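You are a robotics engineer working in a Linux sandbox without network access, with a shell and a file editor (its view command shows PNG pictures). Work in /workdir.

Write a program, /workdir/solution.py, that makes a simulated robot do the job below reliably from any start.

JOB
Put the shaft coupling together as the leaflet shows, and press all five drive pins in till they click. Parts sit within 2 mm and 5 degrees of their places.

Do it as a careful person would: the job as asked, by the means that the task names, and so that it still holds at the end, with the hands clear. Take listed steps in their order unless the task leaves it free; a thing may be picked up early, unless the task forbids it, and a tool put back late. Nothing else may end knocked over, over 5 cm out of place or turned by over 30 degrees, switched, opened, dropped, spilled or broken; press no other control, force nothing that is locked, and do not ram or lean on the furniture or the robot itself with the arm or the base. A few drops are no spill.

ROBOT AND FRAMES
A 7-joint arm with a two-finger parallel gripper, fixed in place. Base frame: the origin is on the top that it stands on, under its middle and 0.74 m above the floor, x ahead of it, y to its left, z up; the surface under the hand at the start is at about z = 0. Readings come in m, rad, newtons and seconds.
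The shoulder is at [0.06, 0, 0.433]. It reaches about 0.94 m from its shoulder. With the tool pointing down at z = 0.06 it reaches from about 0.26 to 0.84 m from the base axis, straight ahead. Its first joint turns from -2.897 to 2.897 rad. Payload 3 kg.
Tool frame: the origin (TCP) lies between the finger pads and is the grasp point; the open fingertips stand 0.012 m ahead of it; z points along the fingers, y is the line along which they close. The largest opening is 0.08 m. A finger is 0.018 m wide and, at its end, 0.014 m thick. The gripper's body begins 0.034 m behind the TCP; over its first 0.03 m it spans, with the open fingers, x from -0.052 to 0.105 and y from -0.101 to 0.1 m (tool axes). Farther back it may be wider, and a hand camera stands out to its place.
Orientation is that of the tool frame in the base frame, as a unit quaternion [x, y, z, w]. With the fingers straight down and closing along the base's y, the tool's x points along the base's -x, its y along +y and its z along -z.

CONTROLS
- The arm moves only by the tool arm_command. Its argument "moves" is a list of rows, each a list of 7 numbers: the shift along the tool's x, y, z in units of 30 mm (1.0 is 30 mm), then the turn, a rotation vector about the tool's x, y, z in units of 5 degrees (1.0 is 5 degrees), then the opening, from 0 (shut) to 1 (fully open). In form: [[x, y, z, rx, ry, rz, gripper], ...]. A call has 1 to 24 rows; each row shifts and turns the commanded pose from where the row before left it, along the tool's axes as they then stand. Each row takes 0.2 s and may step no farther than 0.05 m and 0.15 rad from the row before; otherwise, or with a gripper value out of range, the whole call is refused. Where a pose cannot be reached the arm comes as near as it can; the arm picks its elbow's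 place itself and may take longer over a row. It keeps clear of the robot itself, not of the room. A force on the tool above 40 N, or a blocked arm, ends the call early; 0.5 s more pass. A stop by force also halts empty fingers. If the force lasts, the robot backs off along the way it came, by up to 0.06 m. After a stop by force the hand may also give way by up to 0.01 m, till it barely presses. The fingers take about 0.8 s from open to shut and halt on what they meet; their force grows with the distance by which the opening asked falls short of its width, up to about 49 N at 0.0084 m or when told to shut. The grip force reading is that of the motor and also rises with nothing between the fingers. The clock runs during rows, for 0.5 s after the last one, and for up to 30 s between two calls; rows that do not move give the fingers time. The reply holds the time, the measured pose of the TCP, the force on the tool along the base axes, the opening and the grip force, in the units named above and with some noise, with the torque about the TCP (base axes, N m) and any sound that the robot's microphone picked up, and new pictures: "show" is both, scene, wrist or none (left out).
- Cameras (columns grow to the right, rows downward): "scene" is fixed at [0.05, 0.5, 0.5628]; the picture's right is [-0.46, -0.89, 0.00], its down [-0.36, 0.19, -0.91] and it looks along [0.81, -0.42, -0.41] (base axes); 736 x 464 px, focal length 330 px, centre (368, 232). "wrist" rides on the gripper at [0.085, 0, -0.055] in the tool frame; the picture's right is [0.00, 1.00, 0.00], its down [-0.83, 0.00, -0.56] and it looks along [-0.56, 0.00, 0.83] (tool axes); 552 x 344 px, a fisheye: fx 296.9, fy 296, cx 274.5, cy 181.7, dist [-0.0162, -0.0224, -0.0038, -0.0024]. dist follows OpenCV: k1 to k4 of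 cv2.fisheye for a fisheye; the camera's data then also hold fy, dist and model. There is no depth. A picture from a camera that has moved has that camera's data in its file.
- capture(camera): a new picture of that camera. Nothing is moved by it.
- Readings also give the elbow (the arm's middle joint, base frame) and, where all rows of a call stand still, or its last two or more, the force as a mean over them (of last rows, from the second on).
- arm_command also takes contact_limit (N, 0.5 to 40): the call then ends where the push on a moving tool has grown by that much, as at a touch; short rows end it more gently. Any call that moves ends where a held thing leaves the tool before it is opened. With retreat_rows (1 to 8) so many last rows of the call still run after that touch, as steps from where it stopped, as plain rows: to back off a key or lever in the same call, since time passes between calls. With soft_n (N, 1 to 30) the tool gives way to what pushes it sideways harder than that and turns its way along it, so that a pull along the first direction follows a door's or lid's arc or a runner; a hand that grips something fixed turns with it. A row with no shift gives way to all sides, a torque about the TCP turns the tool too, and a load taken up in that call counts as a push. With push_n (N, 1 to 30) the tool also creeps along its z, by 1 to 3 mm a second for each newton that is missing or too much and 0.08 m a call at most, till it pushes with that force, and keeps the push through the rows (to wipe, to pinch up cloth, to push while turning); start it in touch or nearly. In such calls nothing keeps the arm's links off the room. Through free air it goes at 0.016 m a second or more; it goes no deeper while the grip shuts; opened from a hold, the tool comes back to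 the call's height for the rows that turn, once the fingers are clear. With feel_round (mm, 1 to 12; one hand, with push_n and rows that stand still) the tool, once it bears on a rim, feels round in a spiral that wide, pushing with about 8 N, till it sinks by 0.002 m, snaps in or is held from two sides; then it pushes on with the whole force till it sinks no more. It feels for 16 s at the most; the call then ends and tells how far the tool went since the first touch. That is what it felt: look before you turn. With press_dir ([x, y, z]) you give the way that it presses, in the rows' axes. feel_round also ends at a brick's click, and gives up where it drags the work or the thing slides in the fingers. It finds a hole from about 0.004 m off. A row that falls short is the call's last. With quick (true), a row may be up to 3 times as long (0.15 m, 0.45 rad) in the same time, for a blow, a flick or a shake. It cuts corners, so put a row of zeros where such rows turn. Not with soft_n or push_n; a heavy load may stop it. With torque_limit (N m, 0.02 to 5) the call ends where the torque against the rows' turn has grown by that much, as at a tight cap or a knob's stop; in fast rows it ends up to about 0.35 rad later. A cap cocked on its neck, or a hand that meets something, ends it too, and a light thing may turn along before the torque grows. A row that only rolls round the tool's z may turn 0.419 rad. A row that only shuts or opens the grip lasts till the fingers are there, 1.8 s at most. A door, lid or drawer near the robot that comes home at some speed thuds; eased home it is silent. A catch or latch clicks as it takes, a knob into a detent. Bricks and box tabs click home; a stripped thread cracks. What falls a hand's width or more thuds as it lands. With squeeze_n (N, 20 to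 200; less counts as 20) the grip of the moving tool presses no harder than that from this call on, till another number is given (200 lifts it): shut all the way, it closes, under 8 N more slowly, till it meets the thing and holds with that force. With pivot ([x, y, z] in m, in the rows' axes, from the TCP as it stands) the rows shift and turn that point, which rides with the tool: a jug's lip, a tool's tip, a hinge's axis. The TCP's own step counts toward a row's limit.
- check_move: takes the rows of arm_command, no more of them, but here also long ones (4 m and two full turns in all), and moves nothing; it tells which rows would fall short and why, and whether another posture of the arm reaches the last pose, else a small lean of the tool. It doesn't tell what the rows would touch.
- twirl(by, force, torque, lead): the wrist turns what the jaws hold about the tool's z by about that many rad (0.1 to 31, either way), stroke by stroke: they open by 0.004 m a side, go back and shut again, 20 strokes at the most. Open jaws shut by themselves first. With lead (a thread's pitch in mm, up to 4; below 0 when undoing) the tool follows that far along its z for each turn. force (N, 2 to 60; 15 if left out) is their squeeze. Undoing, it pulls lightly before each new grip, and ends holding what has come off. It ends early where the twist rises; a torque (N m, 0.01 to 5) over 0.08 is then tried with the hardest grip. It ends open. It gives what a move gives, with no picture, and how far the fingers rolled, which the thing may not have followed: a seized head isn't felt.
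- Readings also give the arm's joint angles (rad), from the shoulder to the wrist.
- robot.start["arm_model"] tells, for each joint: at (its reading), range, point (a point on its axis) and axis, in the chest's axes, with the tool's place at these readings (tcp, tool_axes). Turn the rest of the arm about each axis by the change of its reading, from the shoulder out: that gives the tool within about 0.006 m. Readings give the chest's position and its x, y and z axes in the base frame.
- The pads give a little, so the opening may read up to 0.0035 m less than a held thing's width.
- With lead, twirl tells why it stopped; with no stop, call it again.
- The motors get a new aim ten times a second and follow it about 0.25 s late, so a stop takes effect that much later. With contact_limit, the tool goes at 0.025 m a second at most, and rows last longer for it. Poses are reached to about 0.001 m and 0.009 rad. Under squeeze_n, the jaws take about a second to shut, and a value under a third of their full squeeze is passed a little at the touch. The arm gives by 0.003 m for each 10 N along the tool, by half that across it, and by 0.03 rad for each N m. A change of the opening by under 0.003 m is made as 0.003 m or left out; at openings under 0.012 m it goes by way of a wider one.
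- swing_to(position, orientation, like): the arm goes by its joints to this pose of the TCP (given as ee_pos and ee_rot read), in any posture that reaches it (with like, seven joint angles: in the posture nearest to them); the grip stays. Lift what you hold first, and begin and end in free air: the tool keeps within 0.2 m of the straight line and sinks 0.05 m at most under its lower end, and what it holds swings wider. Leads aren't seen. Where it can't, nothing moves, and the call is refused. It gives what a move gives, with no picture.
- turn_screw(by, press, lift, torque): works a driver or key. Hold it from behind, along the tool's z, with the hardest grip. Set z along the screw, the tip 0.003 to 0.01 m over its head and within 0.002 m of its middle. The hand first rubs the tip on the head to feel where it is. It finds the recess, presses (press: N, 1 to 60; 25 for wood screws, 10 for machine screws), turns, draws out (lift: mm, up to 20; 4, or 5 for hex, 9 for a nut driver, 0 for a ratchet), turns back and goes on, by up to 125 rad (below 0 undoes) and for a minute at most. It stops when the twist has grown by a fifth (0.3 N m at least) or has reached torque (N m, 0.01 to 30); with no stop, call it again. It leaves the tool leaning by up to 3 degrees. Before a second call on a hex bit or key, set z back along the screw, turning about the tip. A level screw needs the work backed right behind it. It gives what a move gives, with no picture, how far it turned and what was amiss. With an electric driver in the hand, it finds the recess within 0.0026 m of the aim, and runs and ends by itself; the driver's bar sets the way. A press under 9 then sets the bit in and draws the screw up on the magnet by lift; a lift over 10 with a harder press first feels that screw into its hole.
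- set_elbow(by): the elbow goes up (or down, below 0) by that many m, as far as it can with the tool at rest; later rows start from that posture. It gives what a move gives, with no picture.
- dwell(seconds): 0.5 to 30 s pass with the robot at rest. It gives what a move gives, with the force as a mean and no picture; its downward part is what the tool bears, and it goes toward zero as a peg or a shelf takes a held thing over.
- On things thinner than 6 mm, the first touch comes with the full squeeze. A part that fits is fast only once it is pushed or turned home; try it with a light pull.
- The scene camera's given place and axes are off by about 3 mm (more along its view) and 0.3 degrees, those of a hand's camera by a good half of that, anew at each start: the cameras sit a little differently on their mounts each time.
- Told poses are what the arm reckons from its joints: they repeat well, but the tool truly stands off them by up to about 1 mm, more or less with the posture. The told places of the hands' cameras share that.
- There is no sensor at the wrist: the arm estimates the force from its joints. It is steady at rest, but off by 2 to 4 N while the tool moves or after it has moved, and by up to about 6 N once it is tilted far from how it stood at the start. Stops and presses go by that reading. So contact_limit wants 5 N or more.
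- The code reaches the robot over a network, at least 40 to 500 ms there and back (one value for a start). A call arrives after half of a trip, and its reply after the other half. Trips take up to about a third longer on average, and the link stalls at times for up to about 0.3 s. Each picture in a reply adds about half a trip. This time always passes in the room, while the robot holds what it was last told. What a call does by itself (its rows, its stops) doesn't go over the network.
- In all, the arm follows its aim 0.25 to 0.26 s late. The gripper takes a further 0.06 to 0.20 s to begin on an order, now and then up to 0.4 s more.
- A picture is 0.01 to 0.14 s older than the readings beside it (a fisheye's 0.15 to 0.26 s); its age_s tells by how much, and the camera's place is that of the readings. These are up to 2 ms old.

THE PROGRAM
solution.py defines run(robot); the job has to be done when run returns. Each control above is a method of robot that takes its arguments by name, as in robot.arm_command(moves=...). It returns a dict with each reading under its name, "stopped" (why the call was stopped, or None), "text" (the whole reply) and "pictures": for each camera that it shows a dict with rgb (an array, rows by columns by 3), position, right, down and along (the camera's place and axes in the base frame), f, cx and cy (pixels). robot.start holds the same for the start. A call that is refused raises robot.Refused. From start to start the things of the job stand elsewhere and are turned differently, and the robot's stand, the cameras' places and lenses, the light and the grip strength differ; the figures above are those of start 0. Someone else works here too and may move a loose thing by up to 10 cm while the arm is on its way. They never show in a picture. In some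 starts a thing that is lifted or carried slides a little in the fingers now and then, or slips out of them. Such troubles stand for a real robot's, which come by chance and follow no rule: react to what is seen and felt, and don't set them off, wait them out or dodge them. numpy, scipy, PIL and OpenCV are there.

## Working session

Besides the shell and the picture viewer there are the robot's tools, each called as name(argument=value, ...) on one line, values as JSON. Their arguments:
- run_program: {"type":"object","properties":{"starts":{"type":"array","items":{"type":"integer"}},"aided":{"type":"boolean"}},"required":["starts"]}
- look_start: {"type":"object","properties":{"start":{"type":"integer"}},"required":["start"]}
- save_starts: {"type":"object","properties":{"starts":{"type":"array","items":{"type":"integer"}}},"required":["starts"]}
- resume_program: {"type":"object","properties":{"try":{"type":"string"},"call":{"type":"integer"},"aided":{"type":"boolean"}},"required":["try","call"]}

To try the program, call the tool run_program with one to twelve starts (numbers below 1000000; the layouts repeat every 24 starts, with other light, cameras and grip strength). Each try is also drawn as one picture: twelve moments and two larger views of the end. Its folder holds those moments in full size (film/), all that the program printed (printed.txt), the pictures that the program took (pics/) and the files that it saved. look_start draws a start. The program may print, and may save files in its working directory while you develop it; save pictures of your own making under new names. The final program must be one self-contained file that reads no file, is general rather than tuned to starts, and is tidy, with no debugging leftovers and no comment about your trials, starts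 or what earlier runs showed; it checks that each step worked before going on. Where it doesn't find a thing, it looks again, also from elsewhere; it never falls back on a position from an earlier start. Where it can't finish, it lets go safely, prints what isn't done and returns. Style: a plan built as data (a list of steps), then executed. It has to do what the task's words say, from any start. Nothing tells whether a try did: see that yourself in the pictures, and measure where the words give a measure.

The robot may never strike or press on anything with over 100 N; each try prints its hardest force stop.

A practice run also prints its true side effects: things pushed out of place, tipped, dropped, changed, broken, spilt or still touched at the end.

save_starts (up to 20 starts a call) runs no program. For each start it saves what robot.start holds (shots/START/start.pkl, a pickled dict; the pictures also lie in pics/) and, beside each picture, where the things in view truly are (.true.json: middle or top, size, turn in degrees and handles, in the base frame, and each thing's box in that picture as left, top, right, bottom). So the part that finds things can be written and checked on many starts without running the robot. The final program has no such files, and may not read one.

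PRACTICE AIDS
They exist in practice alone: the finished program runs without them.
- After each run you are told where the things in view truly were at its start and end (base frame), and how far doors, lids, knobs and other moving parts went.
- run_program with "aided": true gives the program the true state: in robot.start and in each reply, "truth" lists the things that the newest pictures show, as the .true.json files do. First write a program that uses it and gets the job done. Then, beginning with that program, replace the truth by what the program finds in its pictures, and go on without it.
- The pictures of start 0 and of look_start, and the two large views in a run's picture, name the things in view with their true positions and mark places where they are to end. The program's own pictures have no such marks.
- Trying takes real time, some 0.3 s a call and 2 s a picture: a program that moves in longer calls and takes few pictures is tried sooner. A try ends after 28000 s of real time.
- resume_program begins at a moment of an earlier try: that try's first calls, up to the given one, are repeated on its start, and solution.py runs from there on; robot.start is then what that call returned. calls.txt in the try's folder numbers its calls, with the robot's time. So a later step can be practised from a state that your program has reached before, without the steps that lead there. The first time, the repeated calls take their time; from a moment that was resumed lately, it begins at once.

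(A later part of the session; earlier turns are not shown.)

```bash
cd /workdir && ls && wc -l src/*.py && cat build.sh && md5sum solution.py dev/solution_053.py && cat src/70_job.py
```

```text
build.sh
dev
pics
runs
shots
solution.py
src
start0
   243 src/10_shapes.py
   102 src/20_view.py
   128 src/30_fit.py
   282 src/40_find.py
   159 src/50_arm.py
   530 src/60_plan.py
   721 src/70_job.py
  2165 total
#!/bin/sh
# ./build.sh [dev]  -> solution.py (dev: with tracing to trace.txt / log.pkl in the try's folder)
cd /workdir && cat src/*.py > solution.py && if [ "$1" = dev ]; then cat dev/debug.py >> solution.py; fi && python -m py_compile solution.py && rm -rf __pycache__
c5ab769acd76b81f45ee1fb8ed11aad7  solution.py
c3ca9501a261d58b42517b43bb06bc6d  dev/solution_053.py


# ---------------------------------------------------------------------------------------------
# The job
# ---------------------------------------------------------------------------------------------

SURVEY_HEIGHT = 0.33
SURVEY_ROUNDS = [   # azimuth (degrees), reach and lean (degrees); the second round only if something is missing
    [(-40, 0.62, 24), (0, 0.62, 24), (40, 0.62, 24), (80, 0.62, 24), (90, 0.32, 34), (30, 0.32, 34), (-30, 0.32, 34)],
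    [(-85, 0.40, 24), (-70, 0.66, 10), (-20, 0.68, 5), (20, 0.68, 5), (60, 0.68, 5), (110, 0.66, 10), (125, 0.42, 24)],
]
LOOKS = [   # for close views: cost, distance from the TCP to the thing, lean (degrees)
    (0.0, 0.085, 0), (0.6, 0.085, 17), (1.2, 0.085, 34), (0.5, 0.085, -15),
    (2.0, 0.125, 0), (2.4, 0.125, 25), (2.8, 0.125, 45), (3.2, 0.125, -30),
]
LOW_LOOKS = np.array([  # tool poses for seeing under the flange, the best first
    shift(reach, 0, height) @ pointing(lean * DEG)
    for reach, height, lean in [(0.11, 0.065, -20), (0.11, 0.060, -8), (0.14, 0.080, -12), (0.11, 0.060, 2)]])
PROBES = [  # sideways offsets to try, per look at the hole
    np.vstack([np.zeros((1, 3)), ring(0.0014, 0, 4)]),
    np.vstack([np.zeros((1, 3)), ring(0.0020, 0, 4, 45 * DEG), ring(0.0030, 0, 4)]),
]
TOUCH_N, INSERT_N, NUDGE_N, SHOVE_N, PRESS_N = 12, 10, 18, 32, 37
FOUND, LIKELY, CERTAIN = 0.4, 0.6, 0.8  # shares of a thing's outline that show where they are expected
TOPPLING = shift(z=0.004) @ turn(1, 40 * DEG)   # how to let go of an upright pin so that it ends lying


class Job:
    def __init__(self, robot):
        self.arm, self.bench = Arm(robot), Bench()
        self.planner = Planner(self.bench, self.arm)
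        self.wood, self.mount_error = None, np.zeros(6)
        self.steel = None
        self.held = self.grip = None
        self.pressed, self.balks = [], 0
        self.surveys, self.shots = 0, []

    @property
    def top(self):
        """The upper half of what is assembled so far."""
        return next((alloy for alloy in self.bench.all("alloy") if alloy.slot), self.steel)

    @property
    def due(self):
        """The kind of part whose turn it is."""
        return next(kind for kind in HANDLING if kind == "pin" or self.open_slots(kind))

    # --- Getting about -----------------------------------------------------------------------

    def swing_along(self, start, end, longest):
        """Swing in stretches short enough to stay on the way that was checked, and shorter if the robot refuses."""
        stops = np.linspace(start, end, int(np.abs(end - start).max() / longest) + 2)
        for before, joints in zip(stops, stops[1:]):
            try:
                self.arm.swing(self.planner.kinematics.forward(joints[None])[0][0], joints)
            except Refusal:
                if longest < 0.5:
                    raise
                self.swing_along(before, joints, min(np.abs(joints - before).max() / 2.5, 0.4))

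    def travel(self, end):
        load = None if self.held is None else load_spheres(self.held, self.grip)
        for _ in range(4):
            with suppress(Refusal):
                for via in self.planner.way(end, load, self.held):
                    self.swing_along(self.arm.joints, via, 1.1)
                return
            self.planner.refused.append(np.array([self.arm.joints, via]))
        raise Impasse("the robot finds no way there")

    def hover(self, stance):
        try:
            self.travel(stance.joints)
        except Impasse:
            self.planner.barred.append(stance.work)
            raise
        self.require_reached(stance, stance.hover, 0.006)

    def require_reached(self, stance, pose, tolerance):
        distance, angle = gap(self.arm.tool, pose)
        if distance > tolerance or angle > 4 * DEG:
            self.planner.barred.append(stance.work)
            raise Setback(f"the arm stays {distance * 1000:.0f} mm short of a pose")

    def lower(self, pose, heights):
        """Come down on a pose in stages, each of which corrects the sideways error of the one before."""
        for height in heights:
            self.arm.glide(shift(z=height) @ pose, contact_limit=TOUCH_N)

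    def withdraw(self, lift):
        start = self.arm.tool
        self.arm.glide(shift(z=lift) @ start, stride=0.008)
        self.arm.glide(hovering(start, lift))

    # --- Looking -----------------------------------------------------------------------------

    def view(self):
        picture = self.arm.picture()
        if self.held is not None:
            self.held.pose = self.arm.tool @ inverse(self.grip.pose)
        return View(picture, self.arm.tool, self.arm.opening, self.wood, self.mount_error)

    def survey(self):
        """Map the bench from high up, each time from slightly different places."""
        self.arm.set_jaws(FULL_OPENING)
        if not self.surveys:
            self.arm.glide(shift(z=max(SURVEY_HEIGHT + 0.01 - self.arm.tool[2, 3], 0)) @ self.arm.tool)
        swerve, thorough, self.shots = (0, 12, -12)[self.surveys % 3], self.surveys % 3 == 2, []
        self.surveys += 1
        for stations in SURVEY_ROUNDS:
            for azimuth, reach, lean in stations:
                tool = (shift(0.06) @ turn(2, (azimuth + swerve) * DEG) @ spot(reach, 0, np.pi, SURVEY_HEIGHT)
                        @ pointing(lean * DEG))[None]
                joints, cost = self.planner.postures(tool, tool)
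                if cost[0] < np.inf:
                    with suppress(Impasse):
                        self.travel(joints[0])
                        self.shots.append((self.arm.picture(), self.arm.tool, self.arm.opening))
            if not self.shots:
                raise Setback("no way up to look over the bench")
            self.wood = wood_colour([shot[0] for shot in self.shots])
            self.read_map()
            if self.steel and not thorough and not any(map(self.missing, HANDLING)):
                return
        if self.steel is None:
            raise Setback("the steel half isn't in sight")

    def missing(self, kind):
        return (HANDLING[kind].count if kind in HANDLING else 1) - len(self.bench.all(kind))

    def overview(self):
        return Search([View(*shot, self.wood, self.mount_error) for shot in self.shots])

    def read_map(self):
        """Find everything anew in the pictures of the last survey, except what sits in the coupling."""
        bench, search = self.bench, self.overview()
        bench.inland = bench_map(search)
        bench.things = bench.riders(self.steel) if self.steel else []

        def on_bench(places):
            return map_lookup(bench.inland, places) > 0.02

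        def find(pattern, most=1):
            # Dark patches on tall things can pass for pins.
            tall = bench.posts[(bench.posts[:, 2] > 0.1) & (pattern.kind == "pin"), :2]
            return search.find(pattern, most, lambda at: on_bench(at) & (cdist(at, tall) > 0.045).all(1))

        bench.leaflet = next(iter(find(PATTERNS["leaflet"])), None)
        if self.steel and self.due == "alloy" and self.missing("alloy"):    # it may have slipped from the fingers
            bench.things += [Thing("alloy", pose, floor=max(pose[2, 3], 0.001))
                             for pose in find_fallen_half(search, on_bench)]
        for pose in find(PATTERNS["steel"] if self.top is self.steel else PATTERNS["alloy"].raised(COLLAR_TOP)):
            if self.steel is None:
                self.steel = Thing("steel", shift(*pose[:2, 3]))
                bench.things.append(self.steel)
            moved = (pose - self.steel.pose)[:2, 3]
            if np.linalg.norm(moved) > 0.007:
                bench.relocate(self.steel, shift(*moved) @ self.steel.pose)
        for thing in bench.things:
            search.blank(apply(thing.pose, thing.shape.skin()), 2)
        for name in ("alloy", "block", "plug", "bush", "pin", "upended pin", "lying plug", "lying bush"):
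            kind = PATTERNS[name].kind
            bench.things += [Thing(kind, pose) for pose in find(PATTERNS[name], self.missing(kind))]
        bench.posts = np.zeros((0, 3))
        posts = clutter(search, bench.inland)
        bench.posts = posts[bench.distance(posts * [1, 1, 0] + 0.03 * UP) > 0.012]

    def search_on_top_of(self, stand, kind):
        """Look for parts of a kind that have landed on the coupling or the block."""
        level, search = stand.pose[2, 3] + stand.shape.holes[-1][2], self.overview()
        for thing in self.bench.all(kind):
            search.blank(apply(thing.pose, thing.shape.skin()))

        def over_stand(places):
            below = np.column_stack([places, np.full(len(places), level - 0.005)])
            return distance_to(stand.shape, apply(inverse(stand.pose), below)) < 0

        for pattern in PATTERNS.values():
            if pattern.kind == kind:
                poses = search.find(pattern.raised(level), self.missing(kind), over_stand)
                self.bench.things += [Thing(kind, pose, floor=level) for pose in poses]

    def search_bore(self, views):
        """Look for a pin that has fallen into the alloy half's bore."""
        mouths = self.top.pose @ shift(z=HUB_TOP) @ SPINS
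        scores = Search(views).scores(SUNKEN_PIN, mouths)
        if scores.max() > SUNKEN_PIN.needs:
            self.bench.things.append(Thing("pin", mouths[scores.argmax()] @ PIN_IN_BORE, floor=mouths[0, 2, 3]))

    def look_down_on(self, thing, count):
        """Close views of a thing from as many different sides."""
        self.arm.set_jaws(FULL_OPENING)
        height = max(rider.pose[2, 3] + rider.shape.length for rider in self.bench.riders(thing))
        top = shift(*thing.pose[:2, 3], height)
        rated = []
        for cost, back, tilt in LOOKS:
            works = top @ SPINS @ pointing(tilt * DEG) @ shift(z=HOVER - back)
            sight = apply(works @ shift(z=-HOVER), np.linspace([0.085, 0, -0.055], [0.02, 0, back - 0.035], 6))
            stances = self.planner.stances(works[self.bench.distance(sight).min(1) > 0.02], 0.0, FULL_OPENING)
            rated += [(stance.cost + cost, stance) for stance in stances]
        if not rated:
            raise Setback(f"no way to look at the {thing.kind}")
        views = []

        def rating(option):
            apart = min((gap(option[1].hover, view.tool)[1] for view in views), default=0.0)
            return option[0] - 2 * min(apart, 1.9) + 0.03 * np.abs(option[1].joints - self.arm.joints).sum()

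        for _ in range(count):
            self.hover(min(rated, key=rating)[1])
            views.append(self.view())
        return views

    def look_under(self):
        """Views from low down, all round the steel half."""
        self.arm.set_jaws(FULL_OPENING)
        body, views = np.vstack([finger_spheres(FULL_OPENING), HAND_SPHERES]), []
        for azimuth in np.arange(0, 360, 45) + 15 * (self.surveys % 3):
            tools = spot(*self.steel.pose[:2, 3], azimuth * DEG) @ LOW_LOOKS
            joints, cost = self.planner.postures(tools, tools)
            usable = (cost < 4.0) & (self.bench.room(tools, body)[0] > 0.015)
            if usable.any():
                with suppress(Impasse):
                    self.travel(joints[usable.argmax()])
                    views.append(self.view())
        return views

    def best_fit(self, thing, views, guesses, reach, twist):
        """The best (pose, support) from guesses that may be shifted by reach and turned by twist."""
        def refined(trial):
            spin = twist * (trial.lying or trial.kind in ("steel", "alloy", "block"))
            sink, lean = (0.003, 8 * DEG) if thing.floor or trial.leaning else (0.0005, 0.0)
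            return fit(trial, views, self.bench.but(thing), [reach / 2, reach / 2, sink, lean, lean, spin / 2],
                       search=[reach, reach, 0, 0, 0, spin])

        return max((refined(replace(thing, pose=guess)) for guess in guesses), key=lambda result: result[1])

    def fit_level(self, thing, views, reach, twist, guess=None):
        """The pose of a thing that rests as before, but may be shifted by reach and turned by twist."""
        pose, support = self.best_fit(thing, views, [thing.pose if guess is None else guess], reach, twist)
        if support < FOUND:
            raise Setback(f"the {thing.kind} isn't where it was")
        return pose

    def fit_half(self, half, views):
        """The pose of a coupling half, to a fifth of a turn: its rims give its place, and then its holes its turn."""
        centred = replace(half, pose=self.best_fit(half, views, [half.pose], 0.012, 0.0)[0])
        return self.fit_level(half, views, 0.012, 8 * DEG, centred.pose @ turn(2, bolt_circle_turn(centred, views)))

    def turn_to_keyway(self, half, views):
        angle = keyway(half, views)
        if angle is None:
            raise Setback(f"the keyway of the {half.kind} half doesn't show clearly")
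        half.pose = half.pose @ turn(2, angle)

    def study_steel(self):
        """Measure the steel half from three sides, which also tells how the camera sits on its mount."""
        steel = self.steel
        views = self.look_down_on(steel, 3)
        steel.pose = self.fit_half(steel, views[:1])
        seen_at = np.concatenate([self.fit_level(steel, [view], 0.012, 3 * DEG)[:2, 3] for view in views])
        rows = np.vstack([np.hstack([np.eye(2), -view.tool[:2, :2]]) for view in views])
        x, y, *error = np.linalg.solve(rows.T @ rows + np.diag([0, 0, 0.05, 0.05]), rows.T @ seen_at)
        steel.pose = spot(x, y, steel.yaw)
        self.mount_error[:2] += error
        for view in views:
            view.remount(self.mount_error)
        steel.pose, support = fit(steel, views, self.bench.but(steel), [0.005, 0.005, 0, 0, 0, 2 * DEG],
                                  mount_error=self.mount_error)
        if support < FOUND:
            self.mount_error[:] = 0
            raise Setback("the pictures of the steel half don't agree")
        self.turn_to_keyway(steel, views)
        self.read_map()

    def spot_anew(self, thing, view):
        """Where a thing's colours show on the bench near its last known place; else that place."""
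        search = Search([view])
        for other in self.bench.but(thing):
            search.blank(apply(other.pose, other.shape.skin()))
        name = "lying " + thing.kind if thing.lying and thing.kind != "pin" else thing.kind
< truncated lines 305-438 >
...el(self.top, views, 0.012, 8 * DEG))
        known = [thing for thing in self.bench.things if not self.under_flange(thing) or thing.kind != kind]
        pose = find_under_flange(kind, views + self.look_under(), self.steel, known)
        if pose is None:
            return False
        self.bench.things = known + [Thing(kind, pose)]
        self.shove_off(self.bench.things[-1])
        return True

    def insert(self, work, way_in, lift, offsets):
        """Lead the held part into its slot, trying beside the aim if it lands on the rim."""
        self.lower(work, [lift])
        for offset in apply(turn(2, heading(work[:3, 1])), offsets):
            aim = shift(*offset) @ work
            self.arm.glide(shift(z=way_in + 0.006) @ aim, stride=0.005)
            self.lower(aim, [way_in + 0.0025])
            self.arm.move(aim, stride=0.0015, contact_limit=INSERT_N)
            self.require_held()
            if self.arm.tool[2, 3] - aim[2, 3] < HANDLING[self.held.kind].short:
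                return True
            self.arm.glide(shift(z=0.004) @ self.arm.tool, stride=0.004)
        self.arm.glide(shift(z=lift) @ work)
        return False

    def check_grip(self):
        """See that the part is still held, and how; returns the view."""
        view = self.view()
        self.require_held()
        self.measure_grip(view)
        return view

    def approach(self, stance, slot, spin):
        """Take the held part to its host. The heavy half is carried low and comes in level from the side."""
        run_up = self.planner.run_up(stance, self.held, self.grip) if self.held.kind == "alloy" else None
        if run_up is not None:
            with suppress(Impasse):
                offset, joints = run_up
                self.travel(joints)
                self.check_grip()
                self.arm.glide(offset @ release_pose(slot, spin, self.grip))
                return
        self.hover(stance)

    def mate(self, stance, slot, spin):
        """Measure both the held part and its host, and bring them together."""
        aside = HANDLING[self.held.kind].aside
        self.approach(stance, slot, spin)
        for look, offsets in enumerate(PROBES):
            if aside or look:
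                self.arm.glide(viewpoint(release_pose(slot, spin, self.grip), stance.lift, aside))
            view = self.check_grip()
            self.bench.relocate(slot.host, self.fit_level(slot.host, [view], 0.007, 4 * DEG))
            if self.insert(release_pose(slot, spin, self.grip), entry(slot, self.grip), stance.lift, offsets):
                return
        raise Setback(f"the {self.held.kind} doesn't go in")

    def place(self, stance, slot, spin):
        if slot.host is None:
            self.hover(stance)
            self.lower(stance.work, [stance.lift])
            self.arm.move(shift(z=0.0007) @ stance.work, stride=0.002, contact_limit=INSERT_N)
            self.require_held()
        else:
            self.mate(stance, slot, spin)
        self.arm.set_jaws(self.grip.width + 0.010)
        self.held.pose, self.held.slot = slot.pose @ spin, slot if slot.host else None
        self.held = None
        self.withdraw(stance.lift)

    def bear_down(self, work, force, till_click):
        """Push with a growing force, which is then kept up, till the work pose is reached; False if it isn't."""
        push = 0.0
        for _ in range(45):
            push = self.arm.sink(np.clip((force - push) * 0.00015, -0.001, 0.003))
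            clicked = self.arm.clicked
            arrived = self.arm.tool[2, 3] - work[2, 3] < (0.004 if clicked else 0.002)
            if push is None or arrived and (clicked or not till_click) and push > force * (0.4 if clicked else 0.7):
                break
        return arrived

    def push_down(self, thing, seat, force):
        """Push a thing down with the shut fingertips; returns whether it got to its seat."""
        self.arm.set_jaws(0.0)
        top, lift = shift(*seat[:3, 3] + thing.shape.length * UP), thing.pose[2, 3] - seat[2, 3] + 0.008
        rated = [(stance.cost + 3 * abs(tilt), stance) for tilt in np.array([0, 12, -12, 25, -22, 35]) * DEG
                 for stance in self.planner.stances(
                     top @ SPINS @ pointing(tilt) @ shift(0.009 * np.sign(tilt), 0, -0.012), lift, 0.0, thing)]
        if not rated:
            raise Setback(f"no way to reach the top of the {thing.kind}")
        stance = min(rated, key=lambda pair: pair[0] + 0.05 * np.abs(pair[1].joints - self.arm.joints).sum())[1]
        self.hover(stance)
        host = self.fit_level(thing.host, [self.view()], 0.004, 3 * DEG)
        work = shift(*(host - thing.host.pose)[:2, 3]) @ stance.work
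        self.bench.relocate(thing.host, host)
        self.arm.clicked, till_click = False, thing.kind == "pin"
        for _ in range(3):
            self.lower(work, (lift, lift - 0.004))
            seated = self.bear_down(work, force, till_click)
            self.arm.glide(shift(z=lift) @ self.arm.tool, stride=0.008)
            if seated and (self.arm.clicked or not till_click):
                break
        if seated:
            thing.pose = shift(z=seat[2, 3] - thing.slot.pose[2, 3]) @ thing.slot.pose
        else:
            self.planner.barred.append(stance.work)
        self.arm.glide(stance.hover)
        return seated

    # --- Steps -------------------------------------------------------------------------------

    def open_slots(self, kind):
        if kind == "bush":
            slots = [Slot(shift(x, y, POCKET_FLOOR), self.steel, hole, STEEL_TOP - POCKET_FLOOR)
                     for hole, (x, y) in enumerate(BOLT_CIRCLE)]
        elif kind == "pin":
            slots = [Slot(shift(x, y, PIN_LOOSE), self.top, hole, FLANGE - PIN_LOOSE, HUB_LIFT)
                     for hole, (x, y) in enumerate(BOLT_CIRCLE)]
        else:
            slots = [Slot(shift(z=STEEL_TOP - SPIGOT if kind == "plug" else COLLAR_TOP), self.steel, 0, SPIGOT)]
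        taken = [thing.slot.hole for thing in self.bench.all(kind) if thing.done]
        return [slot for slot in slots if slot.hole not in taken]

    def hardest_first(self, slots):
        """Pin holes in the order of filling: those that a leaning hand reaches well stay free the longest."""
        pin = Thing("pin", laid_down("pin"))
        rated = self.planner.places(pin, standing_grips(pin)[0][1], slots)
        return sorted(slots, key=lambda slot: -min((s.cost for s, at, _ in rated if at is slot), default=np.inf))

    def make_room(self):
        """Move away the pins that would be hard to get at beside the finished coupling."""
        later = Planner(self.bench.plus(Thing("alloy", self.open_slots("alloy")[0].pose)), self.arm)
        for pin in self.bench.all("pin"):
            for _ in range(3):
                awkward = later.awkwardness(pin) if gap(pin.pose, self.steel.pose)[0] < 0.25 else 0.0
                if awkward < 3.5 or awkward < self.planner.awkwardness(pin) + 1.0:
                    break
                transfer = self.planner.transfer([pin], self.planner.stopovers(pin, lying=True))
                if transfer is not None and self.pick(transfer):
                    self.place(transfer.place, transfer.slot, transfer.spin)

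    def seat(self, kind, count):
        """Bring parts of this kind into their places until so many are there."""
        for _ in range(10):
            waiting = [thing for thing in self.bench.all(kind) if not thing.done]
            if len(self.bench.all(kind)) - len(waiting) >= count:
                return
            if kind in ("bush", "pin") and all(map(self.under_flange, waiting)) and self.uncover(kind):
                continue
            if not waiting:
                raise Setback(f"no {kind} in sight")
            goals, halfway = self.open_slots(kind), []
            if kind == "pin":
                waiting = [pin for pin in waiting if pin.slot] or waiting
                goal, *halfway = self.hardest_first(goals)
                goals = [goal]
            if kind == "alloy":
                views = self.look_down_on(waiting[0], 2 if waiting[0].floor else 1)
                waiting[0].pose = self.fit_half(waiting[0], views)
                self.turn_to_keyway(waiting[0], views)
            transfer = self.planner.next_transfer(waiting, goals, halfway)
            if transfer is None:
                if self.planner.awkwardness(waiting[0]) < np.inf or waiting[0].slot:
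                    raise Setback(f"no way to take a {kind} to its place")
                self.set_free(waiting[0])
            elif self.pick(transfer):
                self.place(transfer.place, transfer.slot, transfer.spin)
                if transfer.slot in goals:
                    self.check_seat(transfer.thing, self.view())
        raise Setback(f"the {kind} doesn't get to its place")

    def check_seat(self, thing, view):
        """Count the thing as done if it sits as it should, or a push gets it there; else it will be set again."""
        seat, pose = thing.pose, self.fit_seated(thing, view)
        if thing.kind == "alloy":
            seen = replace(thing, pose=pose)
            thing.done = (gap(pose, seat)[0] < 0.002 and abs(wrap(seen.yaw - thing.yaw)) < 1.2 * DEG
                          and abs(bolt_circle_turn(seen, [view])) < 5 * DEG and keyway(seen, [view]) in (0, None))
            thing.pose = spot(*pose[:2, 3], seen.yaw, seat[2, 3]) if thing.done else pose
        elif thing.kind != "pin" and pose[2, 3] - seat[2, 3] > 0.003:
            thing.pose = pose
            thing.done = self.push_down(thing, seat, NUDGE_N)
        else:
            thing.done = True

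    def press(self, count):
        """Press pins home until so many have clicked."""
        while len(self.pressed) < count:
            self.seat("alloy", 1)
            self.seat("pin", len(self.pressed) + 1)
            pin = next(pin for pin in self.bench.all("pin") if pin.done and pin not in self.pressed)
            if not self.push_down(pin, shift(z=PIN_HOME - PIN_LOOSE) @ pin.slot.pose, PRESS_N):
                self.balks += 1
                if not self.pressed and self.balks % 2 == 0:    # there may be no bush under the hole: start over
                    self.take_off(pin)
                    self.take_off(self.top)
                raise Setback("the pin doesn't click home")
            self.pressed.append(pin)
            if not self.arm.clicked:
                print(f"Pin {len(self.pressed)} is all the way down, but three full pushes brought no click.")

    def move_clear(self):
        self.look_down_on(self.steel, 1)
        self.arm.glide(shift(z=0.08) @ self.arm.tool)

    # --- When a step fails -------------------------------------------------------------------

    def let_go(self):
        """Get the hand off the work, and set down whatever it holds on a free spot."""
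        if self.held is not None and not self.holding():
            self.arm.set_jaws(self.grip.opening)
            self.held = None
        thing = self.held
        self.arm.move(shift(z=0.03) @ self.arm.tool, stride=0.008)
        if thing is not None:
            thing.pose = self.arm.tool @ inverse(self.grip.pose)
            upright, lying = np.eye(4), laid_down(thing.kind)
            for rest in {"alloy": [upright], "pin": [lying, TOPPLING]}.get(thing.kind, [upright, lying]):
                options = self.planner.places(thing, self.grip, self.planner.bench_slots(thing, rest))
                if options:
                    self.place(*options[0])
                    return
            raise Setback(f"no place to set the {thing.kind} down")

    def take_off(self, thing):
        """Take a part out of its slot again and set it down on the bench."""
        for _ in range(3):
            transfer = self.planner.transfer([thing], [thing.slot])
            if transfer is not None and self.pick(transfer):
                self.let_go()
                return
        raise Setback(f"no way to take the {thing.kind} off again")

    def take_stock(self, kind, views):
        """See afresh which of the open slots for a kind hold a part."""
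        self.bench.things = [thing for thing in self.bench.things if thing.kind != kind or thing.done]
        stock = []
        for slot in self.open_slots(kind):
            thing = Thing(kind, slot.pose, slot)
            for view in views if all(shows_top(thing, view) for view in views) else []:
                with suppress(Setback):
                    self.fit_seated(thing, view, LIKELY)
                    stock.append(thing)
                    break
        self.bench.things += stock
        return stock

    def recover(self):
        """Put down what is held, and find out anew where everything is."""
        self.let_go()
        self.survey()
        views, due = self.look_down_on(self.steel, 2), self.due
        strays = [alloy for alloy in self.bench.all("alloy") if not alloy.done]
        if all(gap(alloy.pose, self.steel.pose)[0] > 0.125 for alloy in strays):    # else it hides the steel half
            self.bench.relocate(self.top, self.fit_half(self.top, views))
        stock = self.take_stock(due, views)
        self.read_map()
        if due == "pin" and self.missing(due):
            self.search_bore(views)
        for stand in [self.top] + self.bench.all("block"):
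            self.search_on_top_of(stand, due)
        for thing in stock if due in ("bush", "plug") else []:
            self.check_seat(thing, views[-1])


@dataclass
class Step:
    words: str
    action: callable
    arguments: tuple = ()


PLAN = [
    Step("map the bench", Job.survey),
    Step("measure the steel half and its keyway", Job.study_steel),
    Step("move away pins that the coupling would hem in", Job.make_room),
    *[Step(f"put bush {n} into a pocket", Job.seat, ("bush", n)) for n in range(1, 6)],
    Step("put the plug into the bore", Job.seat, ("plug", 1)),
    Step("put the alloy half on, keyway over keyway", Job.seat, ("alloy", 1)),
    *[step for n in range(1, 6) for step in (Step(f"set pin {n} into its hole", Job.seat, ("pin", n)),
                                             Step(f"press pin {n} till it clicks", Job.press, (n,)))],
    Step("move clear", Job.move_clear),
]
ATTEMPTS = 9


def carry_out(job, step):
    for attempt in range(ATTEMPTS):
        try:
            if attempt:
                job.recover()
            step.action(job, *step.arguments)
            return True
        except Setback as setback:
            print(f"{step.words}: {setback}")
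    return False


def run(robot):
    job = Job(robot)
    for index, step in enumerate(PLAN):
        if not carry_out(job, step):
            with suppress(Setback):
                job.let_go()
                job.arm.glide(shift(z=0.08) @ job.arm.tool)
            print("Not done: " + "; ".join(step.words for step in PLAN[index:]))
            return
    print("The coupling is assembled and all five pins are pressed home.")
```

```bash
cd /workdir && sed -n 298,445p src/70_job.py
```

```text
            raise Setback(f"the {thing.kind} isn't where it was")
        if thing.kind == "bush" and pose[:3, 2] @ (thing.pose[:3, 2] + 5 * UP) < 0:
            return pose @ shift(z=thing.shape.length) @ turn(0, np.pi)     # its ends are alike
        return pose

    def fit_seated(self, thing, view, needs=FOUND):
        """The pose of a thing that should be in its slot, where it may lean or stand proud."""
        lean = {"pin": 4, "alloy": 1}.get(thing.kind, 2) * DEG
        twist = 3 * DEG * (thing.kind == "alloy")
        pose, support = fit(thing, [view], self.bench.but(thing), [0.001, 0.001, 0.003, lean, lean, twist],
                            search=[0.002, 0.002, 0.008, 0, 0, twist])
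        if support < needs or not shows_top(replace(thing, pose=pose), view):
            raise Setback(f"the {thing.kind} doesn't show in its place")
        return pose

    def locate(self, thing, view):
        thing.pose = self.fit_seated(thing, view) if thing.slot else self.fit_loose(thing, view)

    def measure_grip(self, view):
        """Allow for how the held part really sits between the pads, in case it has slid."""
        thing, axes = self.held, view.tool[:3, :3]
        lean, twist = (2 if thing.kind == "pin" else 0.7) * DEG, 2 * DEG * (thing.kind == "alloy")
        steady = fit(thing, [view], [], [0.0007, 0.0008, 0.001, 0, lean, twist], axes, search=[0, 0.002, 0, 0, 0, 0])
        slid = fit(thing, [view], [], [0.003, 0.0008, 0.004, 0, 5 * DEG, twist], axes,
                   search=[0.008, 0.002, 0.008, 0, 15 * DEG, twist])
        thing.pose, support = slid if slid[1] > steady[1] + 0.25 else steady
        if support < FOUND:
            raise Setback(f"the {thing.kind} doesn't show between the fingers")
        self.grip.pose = inverse(thing.pose) @ view.tool

    # --- Handling ----------------------------------------------------------------------------

    def holding(self):
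        return -0.004 < self.arm.opening - self.grip.width < 0.003

    def require_held(self):
        if not self.holding():
            raise Setback(f"the {self.held.kind} isn't between the fingers")

    def pick(self, transfer):
        """Pick the thing up; False if things turn out to lie otherwise, which calls for a new plan."""
        thing, grip = transfer.thing, transfer.grip
        self.arm.set_jaws(grip.opening)
        self.hover(transfer.pick)
        view = self.view()
        self.locate(thing, view)
        work = thing.pose @ grip.pose
        for other in self.bench.but(thing):
            if other.slot is None and distance_to(other.shape, apply(inverse(other.pose), [work[:3, 3]]))[0] < 0.05:
                with suppress(Setback):
                    self.bench.relocate(other, self.fit_level(other, [view], 0.004, 2 * DEG))
        distance, angle = gap(work, transfer.pick.work)
        room = self.bench.room(work, finger_spheres(grip.opening), thing)[0]
        if distance > 0.005 or angle > 8 * DEG or room < -0.0015:
            return False
        self.lower(work, (max(transfer.pick.lift, 0.02), 0.005, 0.0))
        self.require_reached(transfer.pick, work, 0.003)
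        miss = inverse(work) @ self.arm.tool
        self.arm.set_jaws(0.0)
        self.held, self.grip = thing, replace(grip, pose=grip.pose @ shift(miss[0, 3], 0, miss[2, 3]))
        thing.slot, thing.done, thing.floor = None, False, 0.0
        self.require_held()
        self.withdraw(transfer.pick.lift)
        return True

    def set_free(self, thing):
        """Have a close look at a thing that can't be lifted where it is, and get it into the open if that is so."""
        self.locate(thing, self.look_down_on(thing, 1)[0])
        if self.planner.awkwardness(thing) < np.inf:
            return
        drag = self.planner.drag(thing)
        if drag is not None:
            self.draw_out(thing, *drag)
        elif np.linalg.norm(thing.middle - self.steel.middle) < 0.12:
            self.shove_off(thing)
        else:
            raise Setback(f"no way to get hold of the {thing.kind}")

    def draw_out(self, thing, stance, hold, opening):
        self.arm.set_jaws(opening)
        self.hover(stance)
        self.lower(stance.work, (0.02, 0.005, 0.0))
        self.arm.move(hold, stride=0.004, contact_limit=TOUCH_N)
        if gap(self.arm.tool, hold)[0] > 0.004:
            self.planner.barred.append(stance.work)
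        self.arm.set_jaws(0.0)
        in_hand = inverse(self.arm.tool) @ thing.pose
        self.arm.move(stance.work, stride=0.004, contact_limit=NUDGE_N)
        thing.pose = self.arm.tool @ in_hand
        self.arm.set_jaws(opening)
        if thing.on_its_head:   # a finger pushes it over
            self.arm.glide(shift(z=0.025) @ self.arm.tool, stride=0.008)
            self.arm.move(self.arm.tool @ shift(y=opening / 2 + 0.012), stride=0.004, contact_limit=TOUCH_N)
            thing.pose = spot(*self.arm.tool[:2, 3], heading(-hold[:3, 1])) @ laid_down(thing.kind)
        self.withdraw(stance.lift)

    def shove_off(self, thing):
        """Push the coupling away from a thing that it covers or hems in."""
        stance, end, step = self.planner.shove(self.steel, thing)
        self.arm.set_jaws(SHOVE_OPENING)
        self.hover(stance)
        self.lower(stance.work, (stance.lift, 0.0))
        stuck = self.arm.move(end, stride=0.003, contact_limit=SHOVE_N)
        self.bench.relocate(self.steel, step @ self.steel.pose)
        self.arm.glide(shift(*-0.3 * step[:3, 3]) @ self.arm.tool, stride=0.004)
        self.withdraw(stance.lift)
        if stuck:
            raise Setback("the coupling doesn't slide")
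        self.bench.relocate(self.top, self.fit_half(self.top, self.look_down_on(self.steel, 1)))

    def under_flange(self, thing):
        x, y, z = thing.middle - self.steel.pose[:3, 3]
        return np.hypot(x, y) < 0.06 and z < 0.02

    def uncover(self, kind):
        """Look under the flange for a part of this kind, and push the coupling off it; False if none shows there."""
        views = self.look_down_on(self.steel, 1)
        self.bench.relocate(self.top, self.fit_level(self.top, views, 0.012, 8 * DEG))
        known = [thing for thing in self.bench.things if not self.under_flange(thing) or thing.kind != kind]
        pose = find_under_flange(kind, views + self.look_under(), self.steel, known)
        if pose is None:
            return False
        self.bench.things = known + [Thing(kind, pose)]
        self.shove_off(self.bench.things[-1])
        return True

    def insert(self, work, way_in, lift, offsets):
        """Lead the held part into its slot, trying beside the aim if it lands on the rim."""
        self.lower(work, [lift])
        for offset in apply(turn(2, heading(work[:3, 1])), offsets):
            aim = shift(*offset) @ work
            self.arm.glide(shift(z=way_in + 0.006) @ aim, stride=0.005)
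            self.lower(aim, [way_in + 0.0025])
            self.arm.move(aim, stride=0.0015, contact_limit=INSERT_N)
            self.require_held()
            if self.arm.tool[2, 3] - aim[2, 3] < HANDLING[self.held.kind].short:
                return True
            self.arm.glide(shift(z=0.004) @ self.arm.tool, stride=0.004)
        self.arm.glide(shift(z=lift) @ work)
        return False

    def check_grip(self):
        """See that the part is still held, and how; returns the view."""
        view = self.view()
        self.require_held()
        self.measure_grip(view)
        return view
```

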